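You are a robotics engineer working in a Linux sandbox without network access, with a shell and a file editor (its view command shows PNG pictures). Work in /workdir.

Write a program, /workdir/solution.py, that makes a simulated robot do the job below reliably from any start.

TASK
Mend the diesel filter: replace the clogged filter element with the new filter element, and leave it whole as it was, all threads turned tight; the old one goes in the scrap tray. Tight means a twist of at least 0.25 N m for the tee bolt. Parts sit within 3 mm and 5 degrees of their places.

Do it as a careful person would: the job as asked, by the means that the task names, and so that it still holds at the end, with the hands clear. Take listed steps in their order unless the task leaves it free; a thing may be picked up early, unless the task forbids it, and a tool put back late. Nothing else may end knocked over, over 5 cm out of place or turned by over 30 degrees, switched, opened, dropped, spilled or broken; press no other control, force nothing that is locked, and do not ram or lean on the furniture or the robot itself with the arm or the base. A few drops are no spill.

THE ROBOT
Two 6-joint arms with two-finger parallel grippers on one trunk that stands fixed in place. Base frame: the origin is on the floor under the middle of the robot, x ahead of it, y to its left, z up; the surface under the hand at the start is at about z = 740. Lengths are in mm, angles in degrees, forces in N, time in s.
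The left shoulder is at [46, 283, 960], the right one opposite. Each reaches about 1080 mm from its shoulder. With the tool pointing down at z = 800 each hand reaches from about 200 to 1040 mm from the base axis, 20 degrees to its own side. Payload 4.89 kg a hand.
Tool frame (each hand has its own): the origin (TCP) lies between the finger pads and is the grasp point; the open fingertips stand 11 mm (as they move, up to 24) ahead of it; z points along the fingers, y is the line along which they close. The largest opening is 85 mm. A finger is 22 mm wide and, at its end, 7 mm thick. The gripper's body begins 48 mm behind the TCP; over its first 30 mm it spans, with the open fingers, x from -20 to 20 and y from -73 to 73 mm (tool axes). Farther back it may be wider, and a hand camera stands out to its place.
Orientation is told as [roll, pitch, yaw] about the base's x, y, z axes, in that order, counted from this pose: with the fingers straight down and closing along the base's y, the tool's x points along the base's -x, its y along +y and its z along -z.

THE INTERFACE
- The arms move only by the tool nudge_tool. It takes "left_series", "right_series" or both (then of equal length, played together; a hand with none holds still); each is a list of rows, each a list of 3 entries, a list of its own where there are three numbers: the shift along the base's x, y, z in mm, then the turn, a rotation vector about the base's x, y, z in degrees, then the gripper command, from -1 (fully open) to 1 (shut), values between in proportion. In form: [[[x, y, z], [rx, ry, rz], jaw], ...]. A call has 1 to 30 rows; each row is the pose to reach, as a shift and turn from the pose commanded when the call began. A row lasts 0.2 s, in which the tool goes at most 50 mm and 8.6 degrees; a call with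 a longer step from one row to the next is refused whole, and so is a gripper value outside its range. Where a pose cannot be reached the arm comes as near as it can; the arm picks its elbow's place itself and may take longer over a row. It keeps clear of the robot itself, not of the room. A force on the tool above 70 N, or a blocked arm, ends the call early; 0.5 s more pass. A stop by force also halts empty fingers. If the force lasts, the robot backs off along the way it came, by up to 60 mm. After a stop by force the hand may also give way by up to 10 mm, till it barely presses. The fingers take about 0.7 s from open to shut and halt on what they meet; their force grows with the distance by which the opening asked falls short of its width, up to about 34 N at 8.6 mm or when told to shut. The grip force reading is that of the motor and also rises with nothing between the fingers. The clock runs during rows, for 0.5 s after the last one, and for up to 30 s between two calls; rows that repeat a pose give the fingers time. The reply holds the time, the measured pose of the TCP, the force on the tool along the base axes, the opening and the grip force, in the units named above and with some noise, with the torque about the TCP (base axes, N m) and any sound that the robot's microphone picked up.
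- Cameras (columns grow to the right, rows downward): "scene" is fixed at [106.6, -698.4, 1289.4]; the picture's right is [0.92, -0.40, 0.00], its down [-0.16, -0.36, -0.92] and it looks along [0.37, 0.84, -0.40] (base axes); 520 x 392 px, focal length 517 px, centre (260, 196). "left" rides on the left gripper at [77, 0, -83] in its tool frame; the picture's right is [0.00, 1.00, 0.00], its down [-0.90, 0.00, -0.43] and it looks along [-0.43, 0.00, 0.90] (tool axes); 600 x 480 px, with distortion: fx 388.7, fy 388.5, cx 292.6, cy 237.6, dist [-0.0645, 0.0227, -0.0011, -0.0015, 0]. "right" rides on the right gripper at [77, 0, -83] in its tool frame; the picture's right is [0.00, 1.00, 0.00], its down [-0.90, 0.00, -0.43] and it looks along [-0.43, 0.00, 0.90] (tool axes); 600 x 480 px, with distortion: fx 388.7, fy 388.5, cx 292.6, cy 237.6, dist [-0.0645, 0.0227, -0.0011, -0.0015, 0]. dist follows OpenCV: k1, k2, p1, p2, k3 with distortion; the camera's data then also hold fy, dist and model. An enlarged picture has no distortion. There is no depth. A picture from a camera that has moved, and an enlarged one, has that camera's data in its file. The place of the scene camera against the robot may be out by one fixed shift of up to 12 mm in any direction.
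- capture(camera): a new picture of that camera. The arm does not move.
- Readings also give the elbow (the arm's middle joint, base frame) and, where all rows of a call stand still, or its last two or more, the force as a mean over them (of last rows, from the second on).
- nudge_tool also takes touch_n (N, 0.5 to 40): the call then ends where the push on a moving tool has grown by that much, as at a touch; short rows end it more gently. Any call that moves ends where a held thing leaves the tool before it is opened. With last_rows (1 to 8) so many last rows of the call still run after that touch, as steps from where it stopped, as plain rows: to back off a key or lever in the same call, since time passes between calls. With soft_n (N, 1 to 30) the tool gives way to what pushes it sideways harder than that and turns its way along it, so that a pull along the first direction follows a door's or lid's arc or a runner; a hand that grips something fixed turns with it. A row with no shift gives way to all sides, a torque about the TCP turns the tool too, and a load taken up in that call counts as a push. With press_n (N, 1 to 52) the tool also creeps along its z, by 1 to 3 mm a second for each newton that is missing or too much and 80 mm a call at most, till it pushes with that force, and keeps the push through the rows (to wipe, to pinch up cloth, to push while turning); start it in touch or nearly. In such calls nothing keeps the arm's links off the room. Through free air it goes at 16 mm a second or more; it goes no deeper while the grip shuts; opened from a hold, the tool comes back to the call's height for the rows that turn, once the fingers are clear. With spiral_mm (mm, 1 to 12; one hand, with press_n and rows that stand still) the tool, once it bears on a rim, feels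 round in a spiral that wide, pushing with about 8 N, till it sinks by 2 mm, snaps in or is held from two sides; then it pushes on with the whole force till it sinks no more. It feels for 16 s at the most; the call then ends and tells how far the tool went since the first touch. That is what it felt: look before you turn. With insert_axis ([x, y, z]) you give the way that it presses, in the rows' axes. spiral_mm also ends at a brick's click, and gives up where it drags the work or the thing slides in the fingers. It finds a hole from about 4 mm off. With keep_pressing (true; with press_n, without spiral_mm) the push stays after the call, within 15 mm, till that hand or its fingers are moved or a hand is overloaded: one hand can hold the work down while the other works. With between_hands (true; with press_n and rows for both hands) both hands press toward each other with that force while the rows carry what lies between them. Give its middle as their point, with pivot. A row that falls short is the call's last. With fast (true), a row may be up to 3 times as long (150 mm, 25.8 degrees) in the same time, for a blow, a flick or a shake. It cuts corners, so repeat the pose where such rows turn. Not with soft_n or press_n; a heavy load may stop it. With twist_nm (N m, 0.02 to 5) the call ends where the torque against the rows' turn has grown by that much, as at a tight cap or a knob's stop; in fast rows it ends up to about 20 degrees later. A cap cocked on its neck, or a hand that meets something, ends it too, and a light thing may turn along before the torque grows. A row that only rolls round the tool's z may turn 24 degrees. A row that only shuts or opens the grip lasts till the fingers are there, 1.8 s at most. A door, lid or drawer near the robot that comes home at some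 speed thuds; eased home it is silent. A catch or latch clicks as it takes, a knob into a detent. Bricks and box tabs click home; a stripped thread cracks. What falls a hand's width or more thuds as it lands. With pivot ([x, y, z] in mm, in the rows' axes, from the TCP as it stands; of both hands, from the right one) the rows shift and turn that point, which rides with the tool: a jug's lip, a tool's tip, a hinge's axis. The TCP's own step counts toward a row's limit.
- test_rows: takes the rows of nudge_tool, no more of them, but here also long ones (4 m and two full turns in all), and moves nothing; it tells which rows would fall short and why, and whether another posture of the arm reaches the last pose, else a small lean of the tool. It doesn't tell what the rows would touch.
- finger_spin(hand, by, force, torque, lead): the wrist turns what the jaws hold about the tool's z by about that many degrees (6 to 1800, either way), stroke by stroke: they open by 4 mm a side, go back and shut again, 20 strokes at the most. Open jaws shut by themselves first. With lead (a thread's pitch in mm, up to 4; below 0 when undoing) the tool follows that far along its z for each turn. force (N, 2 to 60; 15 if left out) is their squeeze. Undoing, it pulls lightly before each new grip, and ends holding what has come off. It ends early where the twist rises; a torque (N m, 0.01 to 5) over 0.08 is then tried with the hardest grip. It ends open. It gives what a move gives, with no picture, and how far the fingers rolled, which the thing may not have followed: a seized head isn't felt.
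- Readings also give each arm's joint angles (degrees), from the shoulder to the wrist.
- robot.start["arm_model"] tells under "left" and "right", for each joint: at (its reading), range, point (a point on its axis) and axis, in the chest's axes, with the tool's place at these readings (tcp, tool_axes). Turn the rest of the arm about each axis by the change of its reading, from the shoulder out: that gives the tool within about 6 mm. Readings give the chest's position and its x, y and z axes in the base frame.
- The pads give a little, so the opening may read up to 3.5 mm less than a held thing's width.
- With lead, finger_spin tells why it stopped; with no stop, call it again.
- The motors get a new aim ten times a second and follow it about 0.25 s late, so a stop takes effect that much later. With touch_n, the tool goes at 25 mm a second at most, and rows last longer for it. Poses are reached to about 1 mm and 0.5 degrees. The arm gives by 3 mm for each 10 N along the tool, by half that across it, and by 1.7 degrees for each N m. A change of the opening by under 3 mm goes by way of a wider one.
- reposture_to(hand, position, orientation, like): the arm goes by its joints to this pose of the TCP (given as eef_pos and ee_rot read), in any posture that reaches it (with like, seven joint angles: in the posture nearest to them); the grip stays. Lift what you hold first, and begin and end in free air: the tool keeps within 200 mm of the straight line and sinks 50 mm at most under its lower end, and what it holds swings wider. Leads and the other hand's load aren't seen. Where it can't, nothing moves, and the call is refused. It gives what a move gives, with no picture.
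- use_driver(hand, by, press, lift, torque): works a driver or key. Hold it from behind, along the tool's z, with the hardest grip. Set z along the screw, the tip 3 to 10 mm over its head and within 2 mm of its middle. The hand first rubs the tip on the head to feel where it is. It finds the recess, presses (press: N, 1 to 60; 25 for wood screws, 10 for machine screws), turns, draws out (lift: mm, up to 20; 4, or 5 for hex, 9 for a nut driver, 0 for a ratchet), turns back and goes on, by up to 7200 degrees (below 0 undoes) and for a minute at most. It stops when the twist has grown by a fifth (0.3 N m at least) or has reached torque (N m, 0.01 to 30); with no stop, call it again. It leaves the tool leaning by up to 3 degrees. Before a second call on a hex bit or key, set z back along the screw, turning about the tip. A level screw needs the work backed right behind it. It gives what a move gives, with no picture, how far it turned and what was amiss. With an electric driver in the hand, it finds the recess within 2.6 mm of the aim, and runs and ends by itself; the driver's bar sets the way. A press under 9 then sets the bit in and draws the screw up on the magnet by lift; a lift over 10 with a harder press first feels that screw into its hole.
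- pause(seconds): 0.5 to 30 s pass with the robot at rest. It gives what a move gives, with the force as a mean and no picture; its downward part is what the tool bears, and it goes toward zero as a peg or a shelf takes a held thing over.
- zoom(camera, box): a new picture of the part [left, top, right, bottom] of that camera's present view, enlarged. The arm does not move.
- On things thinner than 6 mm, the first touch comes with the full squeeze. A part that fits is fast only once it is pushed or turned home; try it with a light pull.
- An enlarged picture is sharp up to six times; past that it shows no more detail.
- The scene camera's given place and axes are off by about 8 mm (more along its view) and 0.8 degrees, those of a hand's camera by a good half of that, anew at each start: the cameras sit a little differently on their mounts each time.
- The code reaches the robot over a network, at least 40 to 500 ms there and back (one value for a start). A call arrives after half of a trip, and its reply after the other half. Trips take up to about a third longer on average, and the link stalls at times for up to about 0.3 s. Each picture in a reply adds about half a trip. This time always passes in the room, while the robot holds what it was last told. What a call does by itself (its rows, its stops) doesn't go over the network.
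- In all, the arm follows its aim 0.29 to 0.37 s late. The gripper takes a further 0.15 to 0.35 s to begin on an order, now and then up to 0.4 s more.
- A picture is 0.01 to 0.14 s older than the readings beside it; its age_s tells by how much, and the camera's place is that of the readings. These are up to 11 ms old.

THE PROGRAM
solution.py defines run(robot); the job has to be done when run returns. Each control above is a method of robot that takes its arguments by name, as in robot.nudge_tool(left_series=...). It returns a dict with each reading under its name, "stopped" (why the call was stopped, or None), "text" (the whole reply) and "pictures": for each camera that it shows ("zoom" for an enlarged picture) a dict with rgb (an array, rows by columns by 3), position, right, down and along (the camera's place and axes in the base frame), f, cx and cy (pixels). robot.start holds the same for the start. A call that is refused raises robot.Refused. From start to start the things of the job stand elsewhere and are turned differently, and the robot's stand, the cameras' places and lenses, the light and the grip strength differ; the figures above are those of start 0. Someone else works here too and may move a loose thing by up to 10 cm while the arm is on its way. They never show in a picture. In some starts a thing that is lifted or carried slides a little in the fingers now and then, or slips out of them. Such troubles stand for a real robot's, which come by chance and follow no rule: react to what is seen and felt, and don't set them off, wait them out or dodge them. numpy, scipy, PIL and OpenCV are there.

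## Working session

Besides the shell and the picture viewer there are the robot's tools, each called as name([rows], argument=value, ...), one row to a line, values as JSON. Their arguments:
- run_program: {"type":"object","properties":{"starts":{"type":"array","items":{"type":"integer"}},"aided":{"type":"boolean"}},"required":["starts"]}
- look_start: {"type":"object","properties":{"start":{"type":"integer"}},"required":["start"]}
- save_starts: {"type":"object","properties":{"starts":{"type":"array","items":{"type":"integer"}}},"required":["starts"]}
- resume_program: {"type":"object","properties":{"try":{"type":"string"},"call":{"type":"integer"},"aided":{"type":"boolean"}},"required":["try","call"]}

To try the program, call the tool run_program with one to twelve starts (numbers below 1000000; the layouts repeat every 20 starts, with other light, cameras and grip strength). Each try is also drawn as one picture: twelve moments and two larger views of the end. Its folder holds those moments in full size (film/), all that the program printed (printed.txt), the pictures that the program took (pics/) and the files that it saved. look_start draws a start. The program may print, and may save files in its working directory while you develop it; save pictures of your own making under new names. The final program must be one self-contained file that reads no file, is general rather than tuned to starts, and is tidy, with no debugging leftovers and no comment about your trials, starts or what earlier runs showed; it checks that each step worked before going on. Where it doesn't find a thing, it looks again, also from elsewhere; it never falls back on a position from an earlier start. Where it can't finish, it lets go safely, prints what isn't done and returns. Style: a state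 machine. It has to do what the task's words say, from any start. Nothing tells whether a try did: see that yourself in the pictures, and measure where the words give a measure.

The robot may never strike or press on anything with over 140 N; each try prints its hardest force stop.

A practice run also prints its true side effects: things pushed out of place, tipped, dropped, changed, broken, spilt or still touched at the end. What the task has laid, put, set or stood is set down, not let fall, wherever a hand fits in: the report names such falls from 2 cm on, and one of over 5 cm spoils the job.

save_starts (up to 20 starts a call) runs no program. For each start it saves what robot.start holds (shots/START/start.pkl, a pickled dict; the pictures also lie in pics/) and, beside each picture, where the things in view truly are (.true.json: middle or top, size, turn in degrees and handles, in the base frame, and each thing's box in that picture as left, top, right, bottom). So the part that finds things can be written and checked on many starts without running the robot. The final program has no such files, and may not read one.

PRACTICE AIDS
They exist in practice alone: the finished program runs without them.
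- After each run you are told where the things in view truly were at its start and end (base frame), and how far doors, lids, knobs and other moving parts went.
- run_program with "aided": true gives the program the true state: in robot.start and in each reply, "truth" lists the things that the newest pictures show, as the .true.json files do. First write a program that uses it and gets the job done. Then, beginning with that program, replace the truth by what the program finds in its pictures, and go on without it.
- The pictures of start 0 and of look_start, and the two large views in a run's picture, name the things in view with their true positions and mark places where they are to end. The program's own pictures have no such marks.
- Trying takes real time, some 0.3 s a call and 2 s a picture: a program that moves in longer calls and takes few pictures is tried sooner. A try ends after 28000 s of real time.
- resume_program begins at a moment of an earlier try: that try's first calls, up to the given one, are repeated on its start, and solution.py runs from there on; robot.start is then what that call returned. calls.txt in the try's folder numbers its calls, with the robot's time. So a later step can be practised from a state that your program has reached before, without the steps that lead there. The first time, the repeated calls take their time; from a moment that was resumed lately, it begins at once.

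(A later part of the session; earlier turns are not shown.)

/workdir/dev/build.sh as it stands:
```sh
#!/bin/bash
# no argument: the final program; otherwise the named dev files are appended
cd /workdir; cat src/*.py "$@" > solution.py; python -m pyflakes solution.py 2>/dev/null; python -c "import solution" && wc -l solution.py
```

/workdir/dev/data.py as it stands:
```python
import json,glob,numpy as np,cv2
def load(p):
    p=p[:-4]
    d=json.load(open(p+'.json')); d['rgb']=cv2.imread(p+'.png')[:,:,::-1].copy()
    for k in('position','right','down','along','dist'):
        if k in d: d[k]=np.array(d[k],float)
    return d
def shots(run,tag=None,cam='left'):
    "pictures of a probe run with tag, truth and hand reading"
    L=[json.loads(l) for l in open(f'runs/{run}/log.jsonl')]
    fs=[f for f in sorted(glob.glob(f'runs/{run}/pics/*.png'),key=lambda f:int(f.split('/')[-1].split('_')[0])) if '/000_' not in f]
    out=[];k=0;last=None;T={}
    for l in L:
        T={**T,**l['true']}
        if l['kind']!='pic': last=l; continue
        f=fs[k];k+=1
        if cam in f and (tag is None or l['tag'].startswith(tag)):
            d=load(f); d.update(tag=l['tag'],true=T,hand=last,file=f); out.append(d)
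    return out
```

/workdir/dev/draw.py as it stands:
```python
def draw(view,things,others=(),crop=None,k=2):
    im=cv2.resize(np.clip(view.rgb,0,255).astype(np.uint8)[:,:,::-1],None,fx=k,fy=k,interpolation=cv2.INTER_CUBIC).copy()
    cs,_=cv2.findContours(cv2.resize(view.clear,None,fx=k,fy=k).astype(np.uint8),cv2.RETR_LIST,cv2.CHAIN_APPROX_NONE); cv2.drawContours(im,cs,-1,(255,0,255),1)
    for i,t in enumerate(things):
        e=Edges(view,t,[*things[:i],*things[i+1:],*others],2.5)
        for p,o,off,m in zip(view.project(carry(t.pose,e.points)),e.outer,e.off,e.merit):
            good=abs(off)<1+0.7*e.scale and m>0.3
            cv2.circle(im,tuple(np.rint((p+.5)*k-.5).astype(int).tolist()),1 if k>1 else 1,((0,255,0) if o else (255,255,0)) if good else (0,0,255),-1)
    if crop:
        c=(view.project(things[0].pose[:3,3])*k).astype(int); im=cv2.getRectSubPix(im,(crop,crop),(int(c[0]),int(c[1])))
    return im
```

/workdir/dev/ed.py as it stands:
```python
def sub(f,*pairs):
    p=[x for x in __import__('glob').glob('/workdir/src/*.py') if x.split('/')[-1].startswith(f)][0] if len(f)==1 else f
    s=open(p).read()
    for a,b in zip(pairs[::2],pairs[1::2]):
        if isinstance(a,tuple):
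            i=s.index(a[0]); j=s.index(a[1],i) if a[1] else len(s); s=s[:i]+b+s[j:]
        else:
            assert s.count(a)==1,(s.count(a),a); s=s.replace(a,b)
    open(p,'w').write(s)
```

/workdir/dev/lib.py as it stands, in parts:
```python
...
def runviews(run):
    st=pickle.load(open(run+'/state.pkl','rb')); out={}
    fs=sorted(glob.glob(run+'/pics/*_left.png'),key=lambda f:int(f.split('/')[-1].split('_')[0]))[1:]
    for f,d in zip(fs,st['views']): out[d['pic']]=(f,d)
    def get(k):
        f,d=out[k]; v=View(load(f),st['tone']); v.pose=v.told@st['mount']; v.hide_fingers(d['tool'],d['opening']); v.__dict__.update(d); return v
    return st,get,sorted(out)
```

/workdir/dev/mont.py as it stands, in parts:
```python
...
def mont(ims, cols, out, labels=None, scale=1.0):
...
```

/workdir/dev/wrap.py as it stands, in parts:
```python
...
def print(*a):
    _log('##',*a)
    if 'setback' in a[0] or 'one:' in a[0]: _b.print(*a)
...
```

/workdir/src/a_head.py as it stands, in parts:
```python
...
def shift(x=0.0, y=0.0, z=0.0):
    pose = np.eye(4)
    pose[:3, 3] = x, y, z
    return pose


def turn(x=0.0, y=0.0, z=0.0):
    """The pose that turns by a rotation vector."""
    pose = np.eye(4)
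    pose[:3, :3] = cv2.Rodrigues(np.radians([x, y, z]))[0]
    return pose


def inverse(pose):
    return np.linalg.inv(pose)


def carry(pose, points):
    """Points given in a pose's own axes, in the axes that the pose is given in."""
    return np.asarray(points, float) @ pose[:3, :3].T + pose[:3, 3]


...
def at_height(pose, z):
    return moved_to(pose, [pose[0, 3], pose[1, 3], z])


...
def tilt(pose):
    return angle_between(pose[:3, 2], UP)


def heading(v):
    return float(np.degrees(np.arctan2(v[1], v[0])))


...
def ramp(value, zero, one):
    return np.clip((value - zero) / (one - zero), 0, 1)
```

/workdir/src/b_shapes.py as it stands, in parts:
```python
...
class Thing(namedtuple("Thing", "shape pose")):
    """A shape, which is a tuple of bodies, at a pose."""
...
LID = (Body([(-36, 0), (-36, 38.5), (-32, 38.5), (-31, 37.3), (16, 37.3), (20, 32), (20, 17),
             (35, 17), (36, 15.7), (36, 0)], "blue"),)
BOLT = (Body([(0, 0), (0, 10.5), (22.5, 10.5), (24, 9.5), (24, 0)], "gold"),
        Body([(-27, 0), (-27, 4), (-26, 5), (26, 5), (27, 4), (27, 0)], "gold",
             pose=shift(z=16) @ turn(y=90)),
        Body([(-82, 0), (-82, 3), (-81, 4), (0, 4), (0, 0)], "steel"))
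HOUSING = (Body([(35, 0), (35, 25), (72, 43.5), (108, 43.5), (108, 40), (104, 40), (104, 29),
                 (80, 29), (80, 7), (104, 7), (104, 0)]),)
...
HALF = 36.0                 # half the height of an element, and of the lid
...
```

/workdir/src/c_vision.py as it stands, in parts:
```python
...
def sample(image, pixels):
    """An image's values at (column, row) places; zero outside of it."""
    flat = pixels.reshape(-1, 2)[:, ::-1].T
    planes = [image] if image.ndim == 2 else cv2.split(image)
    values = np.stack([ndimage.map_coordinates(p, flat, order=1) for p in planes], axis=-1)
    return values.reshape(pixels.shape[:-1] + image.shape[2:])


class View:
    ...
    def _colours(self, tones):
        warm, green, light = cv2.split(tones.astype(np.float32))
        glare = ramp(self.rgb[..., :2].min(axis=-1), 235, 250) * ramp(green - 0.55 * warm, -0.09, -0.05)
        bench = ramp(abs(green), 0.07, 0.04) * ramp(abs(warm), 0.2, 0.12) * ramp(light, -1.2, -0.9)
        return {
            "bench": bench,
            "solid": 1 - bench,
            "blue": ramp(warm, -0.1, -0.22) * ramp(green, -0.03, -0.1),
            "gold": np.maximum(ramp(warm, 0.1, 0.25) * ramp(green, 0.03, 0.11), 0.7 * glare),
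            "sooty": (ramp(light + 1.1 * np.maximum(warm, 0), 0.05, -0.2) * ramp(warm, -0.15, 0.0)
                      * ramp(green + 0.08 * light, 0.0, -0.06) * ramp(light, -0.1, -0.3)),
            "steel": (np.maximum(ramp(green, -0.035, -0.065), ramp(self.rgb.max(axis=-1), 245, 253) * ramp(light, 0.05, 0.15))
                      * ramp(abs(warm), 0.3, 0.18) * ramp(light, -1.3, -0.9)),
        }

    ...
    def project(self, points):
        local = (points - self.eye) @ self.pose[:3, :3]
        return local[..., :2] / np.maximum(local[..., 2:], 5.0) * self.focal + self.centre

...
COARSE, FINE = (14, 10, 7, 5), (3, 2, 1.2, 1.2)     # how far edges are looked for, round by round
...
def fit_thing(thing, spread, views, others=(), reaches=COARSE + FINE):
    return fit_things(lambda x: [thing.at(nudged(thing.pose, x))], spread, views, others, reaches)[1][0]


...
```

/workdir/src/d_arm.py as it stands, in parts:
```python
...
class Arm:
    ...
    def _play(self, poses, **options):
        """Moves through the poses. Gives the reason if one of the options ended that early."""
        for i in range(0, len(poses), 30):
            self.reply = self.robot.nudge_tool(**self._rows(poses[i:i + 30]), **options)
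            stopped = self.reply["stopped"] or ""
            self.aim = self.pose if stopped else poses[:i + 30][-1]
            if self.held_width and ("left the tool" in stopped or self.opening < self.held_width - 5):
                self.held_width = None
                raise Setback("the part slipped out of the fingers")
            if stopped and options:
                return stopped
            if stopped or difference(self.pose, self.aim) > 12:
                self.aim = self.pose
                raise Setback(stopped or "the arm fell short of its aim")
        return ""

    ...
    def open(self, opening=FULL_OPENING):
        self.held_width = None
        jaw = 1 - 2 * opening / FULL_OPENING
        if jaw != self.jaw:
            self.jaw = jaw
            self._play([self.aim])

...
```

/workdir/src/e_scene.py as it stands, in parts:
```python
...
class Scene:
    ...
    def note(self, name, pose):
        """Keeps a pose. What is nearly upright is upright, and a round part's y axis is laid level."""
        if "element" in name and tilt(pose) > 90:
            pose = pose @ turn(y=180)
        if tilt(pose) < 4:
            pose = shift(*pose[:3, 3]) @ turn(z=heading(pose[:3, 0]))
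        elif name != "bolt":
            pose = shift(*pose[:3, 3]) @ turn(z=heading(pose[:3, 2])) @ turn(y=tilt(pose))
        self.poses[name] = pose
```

```bash
cd /workdir && cat dev/lib.py; grep -n "picture" runs/017_start14/log.txt | tail -14 | cut -c1-100; grep -n -A14 "put lid on" runs/017_start14/log.txt | cut -c1-200 | head -5; ls runs/017_start14/pics | tail -30
```

```text
import sys,time,pickle,glob; sys.path.insert(0,'dev')
from data import *; from mont import mont
for f in sorted(glob.glob('src/*.py')): exec(compile(open(f).read(),f,'exec'))
exec(open('dev/draw.py').read())
np.set_printoptions(precision=2,suppress=True,linewidth=200)
def toolpose(h):
    T=shift(*h['left_eef_pos']); T[:3,:3]=Rotation.from_euler('xyz',h['left_ee_rot'],degrees=True).as_matrix()@np.diag([-1.,1,-1]); return T
def views(s,tag):
    m,tone=pickle.load(open('dev/mounts2.pkl','rb'))[s]; out=[]
    for p in shots(f'010_start{s}',tag):
        v=View(p,tone); v.pose=v.told@shift(*m[:3])@turn(*m[3:]); v.tool=toolpose(p['hand']); v.hide_fingers(v.tool,p['hand']['left_opening']); v.true=p['true']; v.tag=p['tag']; out.append(v)
    return out
def foot(s):
    F=shots(f'010_start{s}','cal')[0]['true']['lid'][0]; return shift(F[0],F[1],740)
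def runviews(run):
    st=pickle.load(open(run+'/state.pkl','rb')); out={}
    fs=sorted(glob.glob(run+'/pics/*_left.png'),key=lambda f:int(f.split('/')[-1].split('_')[0]))[1:]
    for f,d in zip(fs,st['views']): out[d['pic']]=(f,d)
    def get(k):
        f,d=out[k]; v=View(load(f),st['tone']); v.pose=v.told@st['mount']; v.hide_fingers(d['tool'],d['opening']); v.__dict__.update(d); return v
    return st,get,sorted(out)
182:151 picture 26 
189:157 picture 27 
195:162 picture 28 
203:167 picture 29 
207:170 picture 30 
213:175 picture 31 
218:179 picture 32 
279:237 picture 33 
285:241 picture 34 
289:245 picture 35 
293:249 picture 36 
300:253 picture 37 
303:256 picture 38 
306:259 picture 39 
197:## put lid on
198-163 test_rows every row is in reach 
199-    plan (44, 34, 64) pick [-75.0, 0.0, 0.0] put [-75.0, 0.0, 0.0] at [469.6, 90.1, 880.3] (0.4s)
200-164 365.1 1  [471.5, 89.3, 956.4] [0.3, -0.5, -44.6] F [-0.02, 0.11, -0.05] T -0.01 o 64.2   
201-165 367.6 8  [466.6, 269.3, 955.4] [-0.2, 0.0, -75.0] F [0.2, 0.7, 0.1] T -0.03 o 64.2   
182_left.json
182_left.png
186_left.json
186_left.png
192_left.json
192_left.png
198_left.json
198_left.png
203_left.json
203_left.png
207_left.json
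207_left.png
212_left.json
212_left.png
217_left.json
217_left.png
281_left.json
281_left.png
285_left.json
285_left.png
290_left.json
290_left.png
294_left.json
294_left.png
298_left.json
298_left.png
301_left.json
301_left.png
304_left.json
304_left.png
```

```bash
cd /workdir && sed -n '/put lid on/,$p' runs/017_start14/log.txt | cut -c1-200 | head -120
```

```text
## put lid on
163 test_rows every row is in reach 
    plan (44, 34, 64) pick [-75.0, 0.0, 0.0] put [-75.0, 0.0, 0.0] at [469.6, 90.1, 880.3] (0.4s)
164 365.1 1  [471.5, 89.3, 956.4] [0.3, -0.5, -44.6] F [-0.02, 0.11, -0.05] T -0.01 o 64.2   
165 367.6 8  [466.6, 269.3, 955.4] [-0.2, 0.0, -75.0] F [0.2, 0.7, 0.1] T -0.03 o 64.2   
166 369.6 5  [465.6, 269.2, 885.8] [-0.2, 0.0, -75.0] F [1.1, 0.2, 0.6] T -0.01 o 64.2   
167 picture 29 
    confirm lid [468.4, 269.2, 776.3] tilt 0.0 yaw 0 err [-0.6, 0.2, 0.3] true tilt 0 0.95/0.92 0.95/0.92 (0.1s)
168 372.0 4  [467.3, 270.0, 875.0] [-0.2, 0.0, -75.0] F [-0.2, -0.7, -0.3] T 0.05 o 64.2   
169 377.1 21 {'touch_n': 4.0} [467.9, 269.7, 819.1] [-0.2, 0.0, -75.0] F [-0.3, -0.1, -0.2] T 0.01 o 64.2   
170 picture 30 
    confirm lid [468.5, 269.6, 776.3] tilt 0.0 yaw 0 err [-0.5, 0.6, 0.3] true tilt 0 0.89/0.75 0.89/0.75 (0.1s)
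171 379.8 2  [468.7, 269.3, 820.4] [-0.1, 0.0, -75.0] F [-0.43, -0.5, 1.99] T -0.02 o 32.9   bolt[470, 269, 793]y91t6
172 383.3 13  [469.7, 269.8, 999.9] [-0.1, 0.0, -75.0] F [-0.2, 0.4, -2.9] T -0.01 o 32.9   lid[470, 269, 955]y-90t0 bolt[469, 269, 962]y90t0
173 386.7 12  [469.9, 88.8, 999.5] [0.0, -0.3, -74.9] F [0.0, -0.1, -3.7] T 0.04 o 32.9   lid[470, 88, 955]y-90t0 bolt[470, 88, 962]y90t0
174 388.4 4  [469.7, 90.1, 992.7] [0.0, -0.3, -74.9] F [0.3, -0.7, -2.6] T 0.01 o 32.9   lid[470, 89, 948]y-90t0 bolt[469, 89, 955]y90t0
175 picture 31 
    _check_load lid [469.8, 90.2, 948.6] tilt 0.3 yaw 0 err [-0.2, 1.2, 0.6] true tilt 0 0.31/0.65 0.39/0.64[[-0.3, -0.2, -5.8, -0.4, 0.0], [-4.3, -0.0, 2.6, 1.0, 0.0]] (0.1s)
176 395.3 29 {'touch_n': 4.0} [470.5, 90.4, 924.8] [0.0, -0.3, -74.9] F [0.2, -0.3, -2.2] T 0.03 o 32.9 ): the force on the tool changed  lid[471, 90, 880]y-90t0 bolt[470, 90, 895]y90t0
177 397.1 1  [470.0, 91.4, 924.9] [0.0, -0.3, -74.9] F [-0.06, -0.19, -0.44] T 0.03 o 64.2   lid[470, 90, 880]y-90t0
178 399.6 8  [469.9, 90.0, 1003.1] [0.0, -0.3, -74.9] F [0.0, 0.1, 0.3] T 0.02 o 64.2   
179 picture 32 
    confirm lid [469.7, 90.9, 880.3] tilt 0.0 yaw 0 err [-0.3, 0.9, 0.3] true tilt 0 0.53/0.95 0.53/0.95 (0.1s)
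    see_bolt_in_lid bolt [469.7, 90.9, 896.1] tilt 0.0 yaw -90 err [-0.3, 0.9, 1.1] true tilt 0 0.80 (0.3s)
## tighten bolt
180 402.1 1  [469.9, 90.1, 1003.3] [-0.1, 0.2, -74.9] F [-0.27, 0.04, -0.11] T -0.01 o 70.4   
181 407.9 24  [468.5, 89.3, 1004.2] [-0.3, 0.2, 90.0] F [-0.3, 0.2, -0.3] T -0.03 o 70.4   
182 409.6 4  [469.9, 89.8, 987.2] [-0.3, 0.2, 90.0] F [-0.2, 0.2, 0.1] T 0.01 o 70.4   
183 413.4 14 {'touch_n': 4.0} [469.2, 89.0, 952.0] [-0.3, 0.2, 90.0] F [0.0, -0.3, -0.6] T 0.0 o 70.4   
184 415.7 2  [470.0, 89.1, 952.5] [-0.4, 0.2, 90.0] F [1.33, 0.06, 0.05] T -0.02 o 22.0   
185 420.3 18 {'twist_nm': 0.2} [469.9, 91.0, 951.7] [-0.1, 0.1, -90.0] F [3.11, 1.61, 4.94] T 0.04 o 22.0   bolt[470, 90, 894]y-90t0
186 422.6 1  [469.9, 91.0, 951.7] [-0.1, 0.1, -90.0] F [0.26, 0.02, 0.13] T -0.02 o 70.0   
187 425.8 11  [469.2, 90.7, 950.9] [0.1, 0.1, 90.1] F [0.11, -0.12, -0.04] T -0.02 o 70.0   
188 427.9 2  [469.9, 90.8, 950.9] [0.0, 0.1, 90.0] F [1.75, -0.12, -0.17] T -0.02 o 22.0   
189 432.5 18 {'twist_nm': 0.2} [470.0, 89.4, 950.5] [0.0, 0.1, -90.0] F [3.75, -1.81, 1.57] T 0.01 o 22.0   bolt[470, 90, 893]y91t0
190 434.7 1  [469.9, 89.4, 950.4] [0.0, 0.1, -90.0] F [-0.15, -0.05, 0.08] T 0.0 o 70.0   
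191 437.9 11  [468.3, 89.7, 950.5] [-0.1, 0.1, 90.0] F [0.26, -0.12, 0.01] T -0.01 o 70.0   
192 440.0 2  [469.8, 90.2, 950.4] [-0.3, 0.1, 90.0] F [2.38, 0.38, -0.03] T -0.02 o 21.9   
193 444.6 18 {'twist_nm': 0.2} [469.9, 89.8, 949.8] [0.1, 0.1, -89.9] F [3.89, -1.4, -0.07] T 0.07 o 21.9   bolt[470, 90, 893]y-89t0
194 447.0 1  [469.9, 89.8, 949.8] [0.1, 0.1, -89.9] F [-0.16, -0.01, 0.03] T 0.02 o 69.9   
195 450.2 11  [468.5, 90.0, 949.9] [0.0, 0.0, 90.0] F [-0.02, -0.05, 0.12] T -0.01 o 69.9   
196 452.3 2  [470.1, 89.9, 949.7] [-0.2, 0.0, 90.0] F [2.31, -0.05, -0.09] T -0.02 o 21.6   
197 456.9 18 {'twist_nm': 0.2} [469.8, 90.1, 949.4] [0.0, 0.0, -90.2] F [1.79, -2.71, 2.35] T 0.01 o 21.6   bolt[470, 90, 892]y91t0
198 459.3 1  [469.7, 90.1, 949.3] [0.0, 0.0, -90.3] F [0.02, -0.2, -0.14] T 0.0 o 70.0   
199 462.4 11  [469.1, 91.1, 949.6] [0.0, 0.1, 89.9] F [-0.05, 0.35, 0.28] T 0.0 o 70.0   
200 464.6 2  [469.7, 91.0, 949.6] [-0.1, 0.1, 89.9] F [1.5, -0.04, -0.05] T -0.02 o 21.7   
201 469.1 18 {'twist_nm': 0.2} [469.8, 89.2, 949.0] [0.1, 0.1, -89.9] F [3.53, -1.71, 1.65] T 0.06 o 21.7   bolt[470, 90, 891]y-88t0
202 471.3 1  [469.8, 89.2, 949.0] [0.1, 0.1, -89.9] F [0.27, -0.08, 0.01] T -0.01 o 69.9   
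203 474.6 11  [468.8, 91.0, 947.9] [-0.1, 0.0, 90.0] F [0.28, 0.16, 0.01] T 0.01 o 69.9   
204 477.0 2  [470.0, 91.0, 947.9] [-0.2, 0.0, 90.0] F [1.52, 0.52, -0.01] T -0.04 o 22.2   
205 481.5 18 {'twist_nm': 0.2} [470.1, 89.1, 947.2] [0.1, -0.2, -89.8] F [2.89, -5.51, -0.08] T 0.02 o 22.2   bolt[470, 90, 891]y92t0
206 483.7 1  [470.1, 89.1, 947.1] [0.1, -0.2, -89.8] F [0.02, -0.02, 0.14] T 0.0 o 70.0   
207 486.9 11  [469.8, 90.0, 947.2] [0.2, 0.0, 89.7] F [0.11, -0.26, -0.02] T -0.01 o 70.0   
208 489.0 2  [470.0, 90.0, 947.3] [0.2, 0.0, 89.9] F [0.5, -0.05, 0.12] T 0.01 o 22.1   
209 493.6 18 {'twist_nm': 0.2} [469.9, 89.9, 946.7] [0.0, 0.0, -90.2] F [1.58, -2.85, 1.83] T 0.04 o 22.1   bolt[470, 90, 890]y-88t0
210 495.4 1  [469.9, 90.4, 946.4] [0.0, 0.0, -89.8] F [0.32, -0.38, 0.21] T -0.03 o 69.8   
211 498.6 11  [469.1, 90.6, 947.8] [-0.2, 0.1, 90.2] F [0.13, -0.14, 0.19] T 0.0 o 69.8   
212 500.5 2  [470.1, 90.7, 947.8] [-0.3, 0.1, 90.2] F [1.61, -0.05, 0.25] T 0.0 o 22.0   
213 505.0 18 {'twist_nm': 0.2} [469.8, 89.4, 947.2] [0.0, 0.0, -90.0] F [3.25, -1.58, 4.66] T 0.0 o 22.0   bolt[470, 90, 890]y92t0
214 507.4 1  [469.7, 89.4, 947.1] [0.0, 0.0, -90.0] F [0.16, 0.1, 0.18] T 0.03 o 70.5   
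215 510.5 11  [468.7, 89.7, 946.8] [-0.2, 0.2, 90.0] F [-0.12, -0.09, 0.03] T 0.0 o 70.5   
216 512.9 2  [469.9, 89.9, 947.3] [-0.3, 0.2, 90.0] F [2.24, -0.52, 0.12] T -0.01 o 22.2   
217 517.5 18 {'twist_nm': 0.2} [469.9, 90.3, 946.3] [0.0, -0.1, -90.2] F [4.41, -1.61, 2.06] T 0.04 o 22.2   bolt[470, 90, 889]y-88t0
218 519.8 1  [469.8, 90.3, 946.3] [0.0, -0.1, -90.3] F [0.17, -0.26, 0.12] T -0.03 o 70.2   
219 522.9 11  [468.5, 90.4, 946.7] [0.0, 0.2, 90.1] F [0.12, -0.04, -0.04] T 0.02 o 70.2   
220 525.1 2  [469.9, 90.5, 946.9] [-0.2, 0.2, 90.1] F [2.23, -0.06, 0.27] T 0.03 o 21.9   
221 529.6 18 {'twist_nm': 0.2} [470.0, 89.9, 946.4] [0.0, -0.1, -90.1] F [1.9, -2.22, 2.79] T 0.02 o 21.9   bolt[470, 90, 888]y93t0
222 531.3 1  [469.7, 90.2, 944.7] [-0.1, 0.0, -90.1] F [0.4, -0.92, 0.53] T -0.02 o 70.0   
223 534.5 11  [469.3, 90.6, 944.8] [0.0, 0.0, 90.0] F [0.15, -0.06, -0.08] T 0.02 o 70.0   
224 536.5 2  [470.1, 90.5, 945.0] [-0.1, 0.0, 89.9] F [1.63, -0.06, 0.25] T 0.01 o 21.9   
225 541.1 18 {'twist_nm': 0.2} [470.1, 89.6, 944.4] [0.0, 0.0, -90.1] F [2.71, -2.51, -0.04] T 0.02 o 21.9   bolt[470, 90, 888]y-87t0
226 543.0 1  [469.3, 90.3, 944.4] [0.0, -0.1, -90.1] F [0.74, -0.82, -0.03] T -0.02 o 70.8   
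227 546.3 11  [468.9, 90.3, 945.3] [0.0, 0.1, 90.1] F [0.03, 0.27, 0.32] T 0.02 o 70.8   
228 548.4 2  [469.9, 90.2, 945.3] [-0.1, 0.2, 90.1] F [2.11, -0.19, 0.2] T 0.0 o 22.1   
229 553.0 18 {'twist_nm': 0.2} [470.1, 89.8, 944.7] [0.1, 0.1, -90.0] F [2.62, 1.41, 2.37] T 0.01 o 22.1   bolt[470, 90, 887]y93t0
230 554.8 1  [469.1, 89.3, 943.9] [0.0, 0.1, -90.1] F [0.6, 0.25, 0.48] T 0.01 o 70.4   
231 557.9 11  [468.1, 90.7, 945.2] [-0.1, 0.0, 90.0] F [0.02, -0.03, 0.18] T 0.0 o 70.4   
232 559.8 2  [470.0, 90.5, 945.1] [-0.3, 0.0, 90.0] F [3.16, -0.13, 0.31] T 0.02 o 22.0   
233 561.4 18 {'twist_nm': 0.2} [470.1, 90.1, 945.1] [-0.2, 0.1, 66.3] F [0.4, 1.0, 0.8] T -0.23 o 21.5 : the torque grew by the amount   bolt[470, 90, 887]y76t0
234 565.7 29 {'twist_nm': 0.75} [470.1, 90.1, 945.1] [-0.2, 0.1, 34.9] F [-0.1, 1.1, 0.2] T 0.14 o 22.0 ): the torque grew by the amount  bolt[470, 90, 887]y62t0
235 567.7 1  [470.1, 90.0, 945.1] [-0.2, 0.0, 34.9] F [-0.09, 0.23, 0.15] T 0.0 o 70.1   
236 570.0 7  [469.6, 89.8, 1009.7] [-0.2, 0.1, 34.9] F [-0.1, 0.1, 0.4] T 0.01 o 70.1   
237 picture 33 
    see_bolt_in_lid bolt [470.2, 90.6, 886.0] tilt 0.0 yaw 62 err [0.2, 0.6, -1.0] true tilt 0 0.81 (0.3s)
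## inspect
238 test_rows every row is in reach 
239 574.2 10  [409.1, 90.7, 1011.7] [0.1, -20.1, 0.1] F [-0.5, -0.3, -0.2] T 0.0 o 70.1   
240 575.9 4  [409.9, 90.2, 994.9] [0.1, -20.1, 0.1] F [0.5, -0.1, 0.4] T -0.01 o 70.1   
241 picture 34 
242 test_rows every row is in reach 
243 578.6 4  [409.7, 90.5, 1004.5] [0.1, -20.1, 0.1] F [0.6, 0.2, -0.8] T 0.02 o 70.3   
244 582.9 17  [470.2, 89.6, 1004.6] [-0.1, 0.0, -90.2] F [-0.9, -0.4, 0.1] T 0.01 o 70.0   
245 picture 35 
246 test_rows every row is in reach 
247 585.7 4  [469.3, 90.6, 1040.5] [-0.1, 0.0, -90.1] F [-0.4, 0.0, 0.8] T -0.02 o 70.0   
248 589.2 13  [470.0, 90.1, 1040.1] [-0.2, 0.0, -165.0] F [-0.7, -0.6, 0.3] T 0.0 o 70.0   
249 picture 36 
    see_bolt_in_lid bolt [470.3, 90.1, 887.2] tilt 0.8 yaw 62 err [0.3, 0.1, 0.2] true tilt 0 0.91 (1.0s)
    inspect lid [470.2, 90.5, 879.8] tilt 0.8 yaw 0 err [0.2, 0.5, -0.2] true tilt 0 (1.3s)
## survey
250 test_rows every row is in reach 
251 593.5 6  [469.0, 91.4, 1130.3] [-0.2, 0.0, -165.0] F [0.4, 0.5, 0.2] T 0.0 o 70.1   
252 599.3 24  [360.4, 309.4, 1130.9] [-0.2, 0.0, -0.1] F [-0.1, -1.3, 0.5] T 0.0 o 69.7   
253 picture 37 
254 test_rows every row is in reach 
255 602.9 9  [328.5, 90.1, 1129.3] [0.0, 0.1, -0.1] F [-0.4, 0.0, 0.1] T 0.0 o 69.7   
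256 picture 38 
257 test_rows every row is in reach 
258 606.5 9  [349.8, -131.0, 1130.3] [0.0, 0.1, -0.1] F [0.2, 0.4, 0.7] T -0.01 o 69.7   
259 picture 39 
    confirm lid [469.9, 90.8, 879.8] tilt 0.8 yaw 0 err [-0.1, 0.8, -0.2] true tilt 0 0.74/0.81 0.74/0.81 (0.2s)
    see_bolt_in_lid bolt [469.8, 90.8, 888.8] tilt 0.8 yaw 62 err [-0.2, 0.8, 1.8] true tilt 0 0.75 (0.9s)
    confirm tray [319.7, -64.9, 752.3] tilt 0.0 yaw -0 err [-0.3, 0.1, 0.3] true tilt 0 0.73/0.74 0.73/0.74 (0.2s)
    confirm clogged element [319.1, -64.0, 780.3] tilt 0.0 yaw 0 err [-0.9, -0.0, 0.3] true tilt 0 0.85/0.63 0.85/0.63 (0.2s)
## withdraw
260 610.2 1  [349.8, -130.9, 1130.4] [0.0, 0.1, -0.1] F [0.06, -0.01, 0.09] T -0.05 o 85.3   
261 612.1 4  [349.8, -131.1, 1140.1] [0.0, 0.1, -0.1] F [-0.8, 0.3, 0.4] T 0.01 o 85.3   
## Done: the filter is mended.
```

```bash
cd /workdir && cat dev/draw.py dev/mont.py; cat > /tmp/t.py <<'EOF'
exec(open('dev/lib.py').read())
st,get,keys=runviews('runs/017_start14')
ims=[]
for k in (31,32):
    v=get(k); pose=v.tool@v.load['lid'] if v.load else v.poses['lid']
    ims.append(draw(v,[Thing(LID,pose)]))
    ims.append(np.dstack([v.colours['blue']*255]*3).astype(np.uint8))
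mont(ims,'view/a.png',2)
EOF
python /tmp/t.py
```

```text
def draw(view,things,others=(),crop=None,k=2):
    im=cv2.resize(np.clip(view.rgb,0,255).astype(np.uint8)[:,:,::-1],None,fx=k,fy=k,interpolation=cv2.INTER_CUBIC).copy()
    cs,_=cv2.findContours(cv2.resize(view.clear,None,fx=k,fy=k).astype(np.uint8),cv2.RETR_LIST,cv2.CHAIN_APPROX_NONE); cv2.drawContours(im,cs,-1,(255,0,255),1)
    for i,t in enumerate(things):
        e=Edges(view,t,[*things[:i],*things[i+1:],*others],2.5)
        for p,o,off,m in zip(view.project(carry(t.pose,e.points)),e.outer,e.off,e.merit):
            good=abs(off)<1+0.7*e.scale and m>0.3
            cv2.circle(im,tuple(np.rint((p+.5)*k-.5).astype(int).tolist()),1 if k>1 else 1,((0,255,0) if o else (255,255,0)) if good else (0,0,255),-1)
    if crop:
        c=(view.project(things[0].pose[:3,3])*k).astype(int); im=cv2.getRectSubPix(im,(crop,crop),(int(c[0]),int(c[1])))
    return im
import cv2, numpy as np
def mont(ims, cols, out, labels=None, scale=1.0):
    h=max(i.shape[0] for i in ims); w=max(i.shape[1] for i in ims)
    rows=(len(ims)+cols-1)//cols
    M=np.zeros((rows*h,cols*w,3),np.uint8)
    for k,i in enumerate(ims):
        i=np.ascontiguousarray(i).copy()
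        if i.ndim==2: i=cv2.cvtColor(i,cv2.COLOR_GRAY2BGR)
        if labels: cv2.putText(i,str(labels[k]),(5,20),0,0.6,(0,255,0),2)
        M[k//cols*h:k//cols*h+i.shape[0],k%cols*w:k%cols*w+i.shape[1]]=i
    if scale!=1: M=cv2.resize(M,None,fx=scale,fy=scale,interpolation=cv2.INTER_AREA if scale<1 else cv2.INTER_CUBIC)
    cv2.imwrite(out,M)
if __name__=='__main__':
    import sys
    out=sys.argv[1]; cols=int(sys.argv[2]); sc=float(sys.argv[3]); fs=sys.argv[4:]
    mont([cv2.imread(f) for f in fs],cols,out,[f.replace('shots/','').replace('pics/','').replace('.png','')[-24:] for f in fs],sc)Traceback (most recent call last):
  File "/tmp/t.py", line 8, in <module>
    mont(ims,'view/a.png',2)
    ~~~~^^^^^^^^^^^^^^^^^^^^
  File "/workdir/dev/mont.py", line 4, in mont
    rows=(len(ims)+cols-1)//cols
          ~~~~~~~~^~~~~
TypeError: unsupported operand type(s) for +: 'int' and 'str'
```

```bash
cd /workdir && cat > /tmp/t.py <<'EOF'
exec(open('dev/lib.py').read())
st,get,keys=runviews('runs/017_start14')
ims=[]
for k in (31,32):
    v=get(k); pose=v.tool@v.load['lid'] if v.load else v.poses['lid']
    ims.append(draw(v,[Thing(LID,pose)],k=1))
    ims.append(np.dstack([v.colours['blue']*255]*3).astype(np.uint8))
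mont(ims,2,'view/a.png')
EOF
python /tmp/t.py
```

```text
(no output)
```

View /workdir/view/a.png

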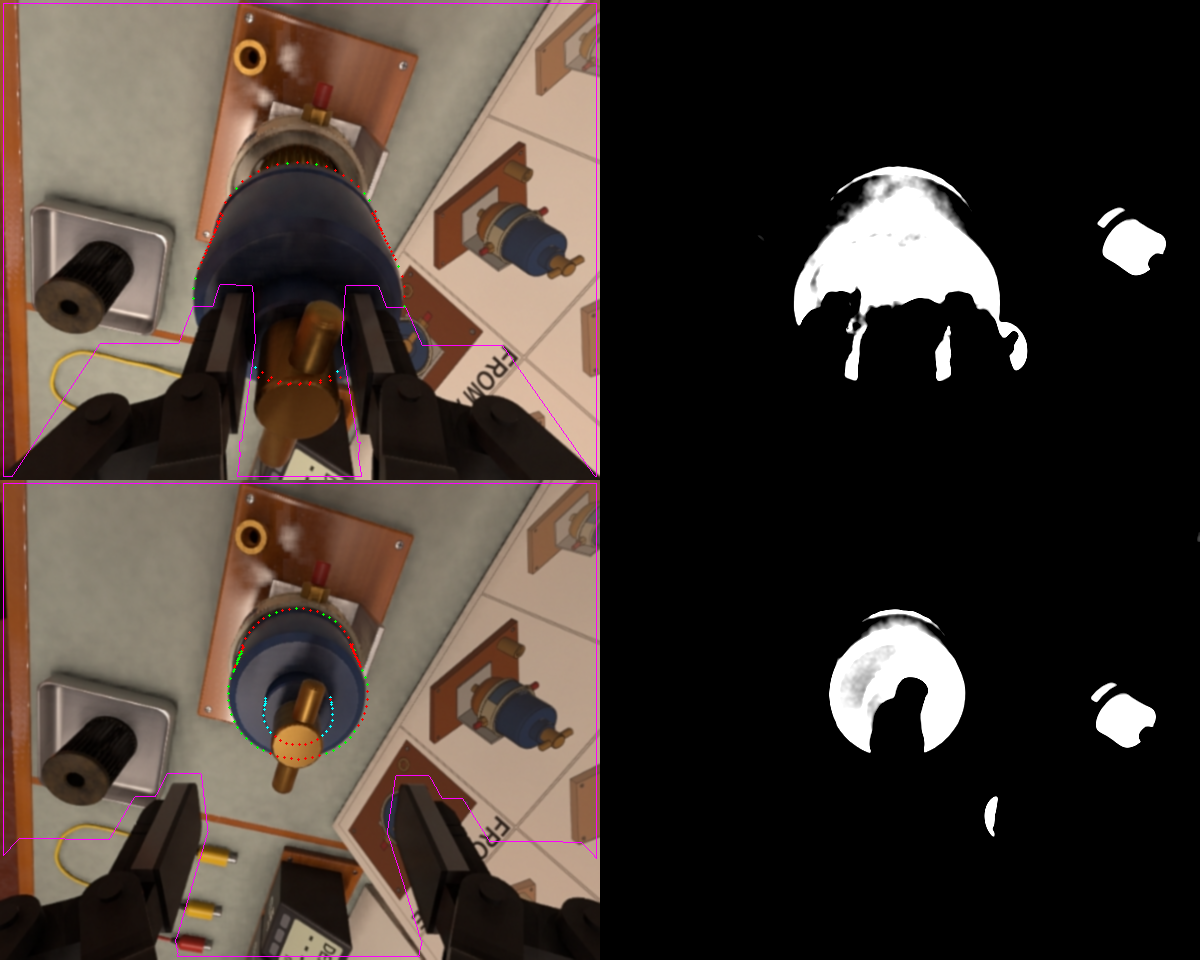

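```bash
cd /workdir && cat > /tmp/t.py <<'EOF'
exec(open('dev/lib.py').read())
def tones(v):
    r,g,b=cv2.split(np.log(cv2.GaussianBlur(v.rgb,(0,0),1.0)+4)); return np.stack([r-b,2*g-r-b,(r+g+b)/3],-1)-v.bench_tone
for s in (11,14,15,16,17,18):
    st,get,keys=runviews(f'runs/017_start{s}')
    ks=[d['pic'] for d in st['views'] if 'lid' in d['load']]
    v=get(ks[-1]); pose=v.tool@v.load['lid']; T=tones(v)
    e=carry(inverse(pose),v.eye); b=np.arctan2(e[1],e[0])
    out=[]
    for z,a in ((-25,-50),(-25,0),(-25,50),(0,-60),(0,0),(0,60)):
        p=carry(pose,(37.3*np.cos(b+np.radians(a)),37.3*np.sin(b+np.radians(a)),z)); out.append(sample(T.astype(np.float32),v.project(p)[None])[0])
    print(s,*out)
    ks=[d['pic'] for d in st['views'] if 'clogged element' in d['load']]
    v=get(ks[-1]); pose=v.tool@v.load['clogged element']; T=tones(v); e=carry(inverse(pose),v.eye); b=np.arctan2(e[1],e[0]); out=[]
    for z,a in ((-25,-50),(-25,0),(-25,50),(-5,-40),(0,0),(-5,40)):
        p=carry(pose,(27*np.cos(b+np.radians(a)),27*np.sin(b+np.radians(a)),z)); out.append(sample(T.astype(np.float32),v.project(p)[None])[0])
    print('   old',*out)
EOF
python /tmp/t.py
```

```text
11 [-0.27 -0.22 -0.61] [-0.32 -0.22 -0.94] [-0.22 -0.2  -0.88] [-0.11 -0.11 -0.37] [-0.33 -0.23 -1.07] [-0.06 -0.03 -0.45]
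   old [ 0.38 -0.07 -1.38] [ 0.44 -0.06 -2.45] [ 0.42 -0.15 -1.73] [ 0.44 -0.13 -1.94] [ 0.45 -0.14 -2.53] [ 0.48 -0.05 -1.98]
14 [-0.17 -0.25 -0.83] [-0.35 -0.27 -1.13] [-0.   -0.26 -0.8 ] [-0.   -0.02 -0.02] [-0.22 -0.23 -1.05] [ 0.26 -0.17 -0.36]
   old [ 0.37 -0.25 -2.25] [ 0.42 -0.17 -2.27] [ 0.28 -0.18 -2.18] [ 0.48 -0.27 -2.29] [ 0.65 -0.29 -2.49] [ 0.4  -0.16 -2.26]
15 [-0.19 -0.23 -0.42] [-0.49 -0.23 -0.44] [-0.32 -0.25 -0.35] [-0.04 -0.08 -0.22] [-0.64 -0.22 -0.56] [-0.22 -0.25 -0.33]
   old [ 0.22 -0.15 -1.68] [ 0.34 -0.2  -2.5 ] [ 0.39 -0.25 -1.7 ] [ 0.39 -0.2  -2.12] [ 0.38 -0.25 -2.17] [ 0.4  -0.21 -1.97]
16 [-0.09 -0.2  -0.48] [-0.34 -0.24 -0.71] [-0.24 -0.26 -0.64] [-0.08 -0.15 -0.44] [-0.47 -0.23 -0.85] [ 0.05 -0.15 -0.12]
   old [ 0.26 -0.13 -1.61] [ 0.34 -0.18 -1.93] [ 0.19 -0.19 -1.3 ] [ 0.25 -0.11 -1.79] [ 0.41 -0.26 -2.11] [ 0.32 -0.15 -1.67]
17 [-0.25 -0.16 -0.71] [-0.23 -0.21 -0.73] [-0.24 -0.19 -0.38] [ 0.35  0.04 -0.45] [-0.19 -0.2  -0.84] [-0.12 -0.1  -0.21]
   old [ 0.19 -0.11 -1.39] [ 0.26 -0.08 -2.11] [ 0.13 -0.12 -1.21] [ 0.23 -0.09 -1.66] [ 0.29 -0.06 -2.06] [ 0.19 -0.12 -1.66]
18 [-0.26 -0.2  -0.72] [-0.35 -0.2  -0.77] [-0.35 -0.22 -0.52] [ 0.27 -0.05 -0.52] [-0.23 -0.24 -0.9 ] [-0.04 -0.05 -0.1 ]
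   old [ 0.3  -0.12 -1.52] [ 0.3  -0.12 -2.04] [ 0.28 -0.12 -1.52] [ 0.46 -0.09 -1.92] [ 0.38 -0.1  -2.36] [ 0.43 -0.08 -1.93]
```

```bash
cd /workdir && cat > /tmp/e.py <<'EOF'
exec(open('dev/ed.py').read())
sub('c','''            "blue": ramp(warm, -0.1, -0.22) * ramp(green, -0.03, -0.1),
''','''            "blue": np.maximum(ramp(warm, -0.1, -0.22) * ramp(green, -0.03, -0.1), 0.8 * mirroring),
''','''        return {
            "bench"''','''        mirroring = ramp(green, -0.16, -0.21) * ramp(warm, 0.2, 0.1) * ramp(light, -0.25, -0.45)
        shine = ramp(self.rgb.max(axis=-1), 245, 253) * ramp(light, 0.05, 0.15)
        return {
            "bench"''',('            "steel": (np.max','        }\n'),'''            "steel": (np.maximum(ramp(green, -0.035, -0.065), shine) * ramp(abs(warm), 0.3, 0.18)
                      * ramp(light, -1.3, -0.9)),
''')
sub('d','''            self.aim = self.pose if stopped else poses[:i + 30][-1]''','''            self.aim = self.pose if stopped or "press_n" in options else poses[:i + 30][-1]''')
sub('e','''        if tilt(pose) < 4:
            pose = shift(*pose[:3, 3]) @ turn(z=heading(pose[:3, 0]))
''','''        if tilt(pose) < 4:
            pose = shift(*pose[:3, 3]) @ turn(z=heading(pose[:3, 0]))
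            if name != "tray" and pose[2, 3] < self.level + HALF:
                pose = at_height(pose, self.level + HALF)
''')
EOF
python /tmp/e.py
cat > /tmp/t.py <<'EOF'
exec(open('dev/lib.py').read())
ims=[]
for s in (11,14,15,16,17,18):
    st,get,keys=runviews(f'runs/017_start{s}')
    ks=[d['pic'] for d in st['views'] if 'lid' in d['load']]
    o=[]
    for k in (ks[-1],ks[-1]+1):
        v=get(k); pose=v.tool@v.load['lid'] if v.load else v.poses['lid']; b=v.tool@v.load['bolt'] if v.load else v.poses['bolt']
        f=fit_thing(Thing(LID,pose),(3,3,0,0,0,0),[v],[Thing(BOLT,b),Thing(HOUSING,st['foot'])],(10,7,5)+FINE); o+=[round(f.support,2),f.thing.pose[:3,3]-v.true['lid'][0]]
    print(s,*o)
    ims.append(np.dstack([v.colours['blue']*255]*3).astype(np.uint8))
mont(ims,3,'view/a.png',scale=.6)
EOF
python /tmp/t.py
```

```text
11 0.93 [-0.21 -0.02 -0.24] 0.66 [0.21 0.19 0.15]
14 0.73 [-0.77  0.02  0.57] 0.76 [-0.46  1.34  0.67]
15 0.83 [-0.65  0.16 -0.48] 0.89 [-0.45  0.38 -0.71]
16 0.92 [ 0.58  0.95 -0.68] 0.71 [-0.13  0.14 -1.09]
17 0.87 [0.6  0.15 0.95] 0.78 [0.18 0.11 0.04]
18 0.88 [ 0.13 -0.33  0.41] 0.7 [-0.19 -0.03  0.97]
```

View /workdir/view/a.png

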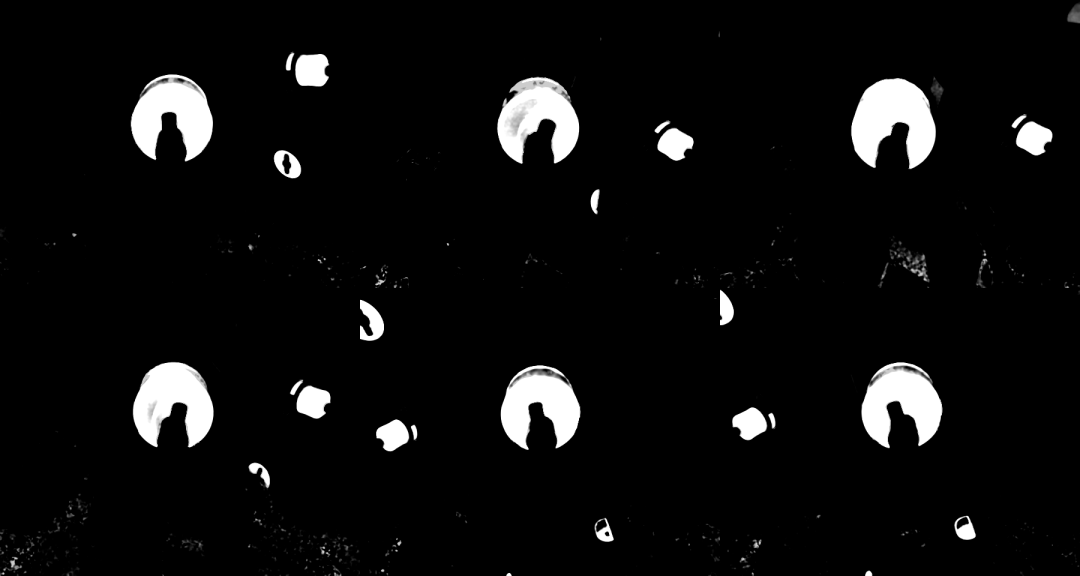

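```bash
cd /workdir && dev/build.sh dev/wrap.py
```

```text
1337 solution.py
```

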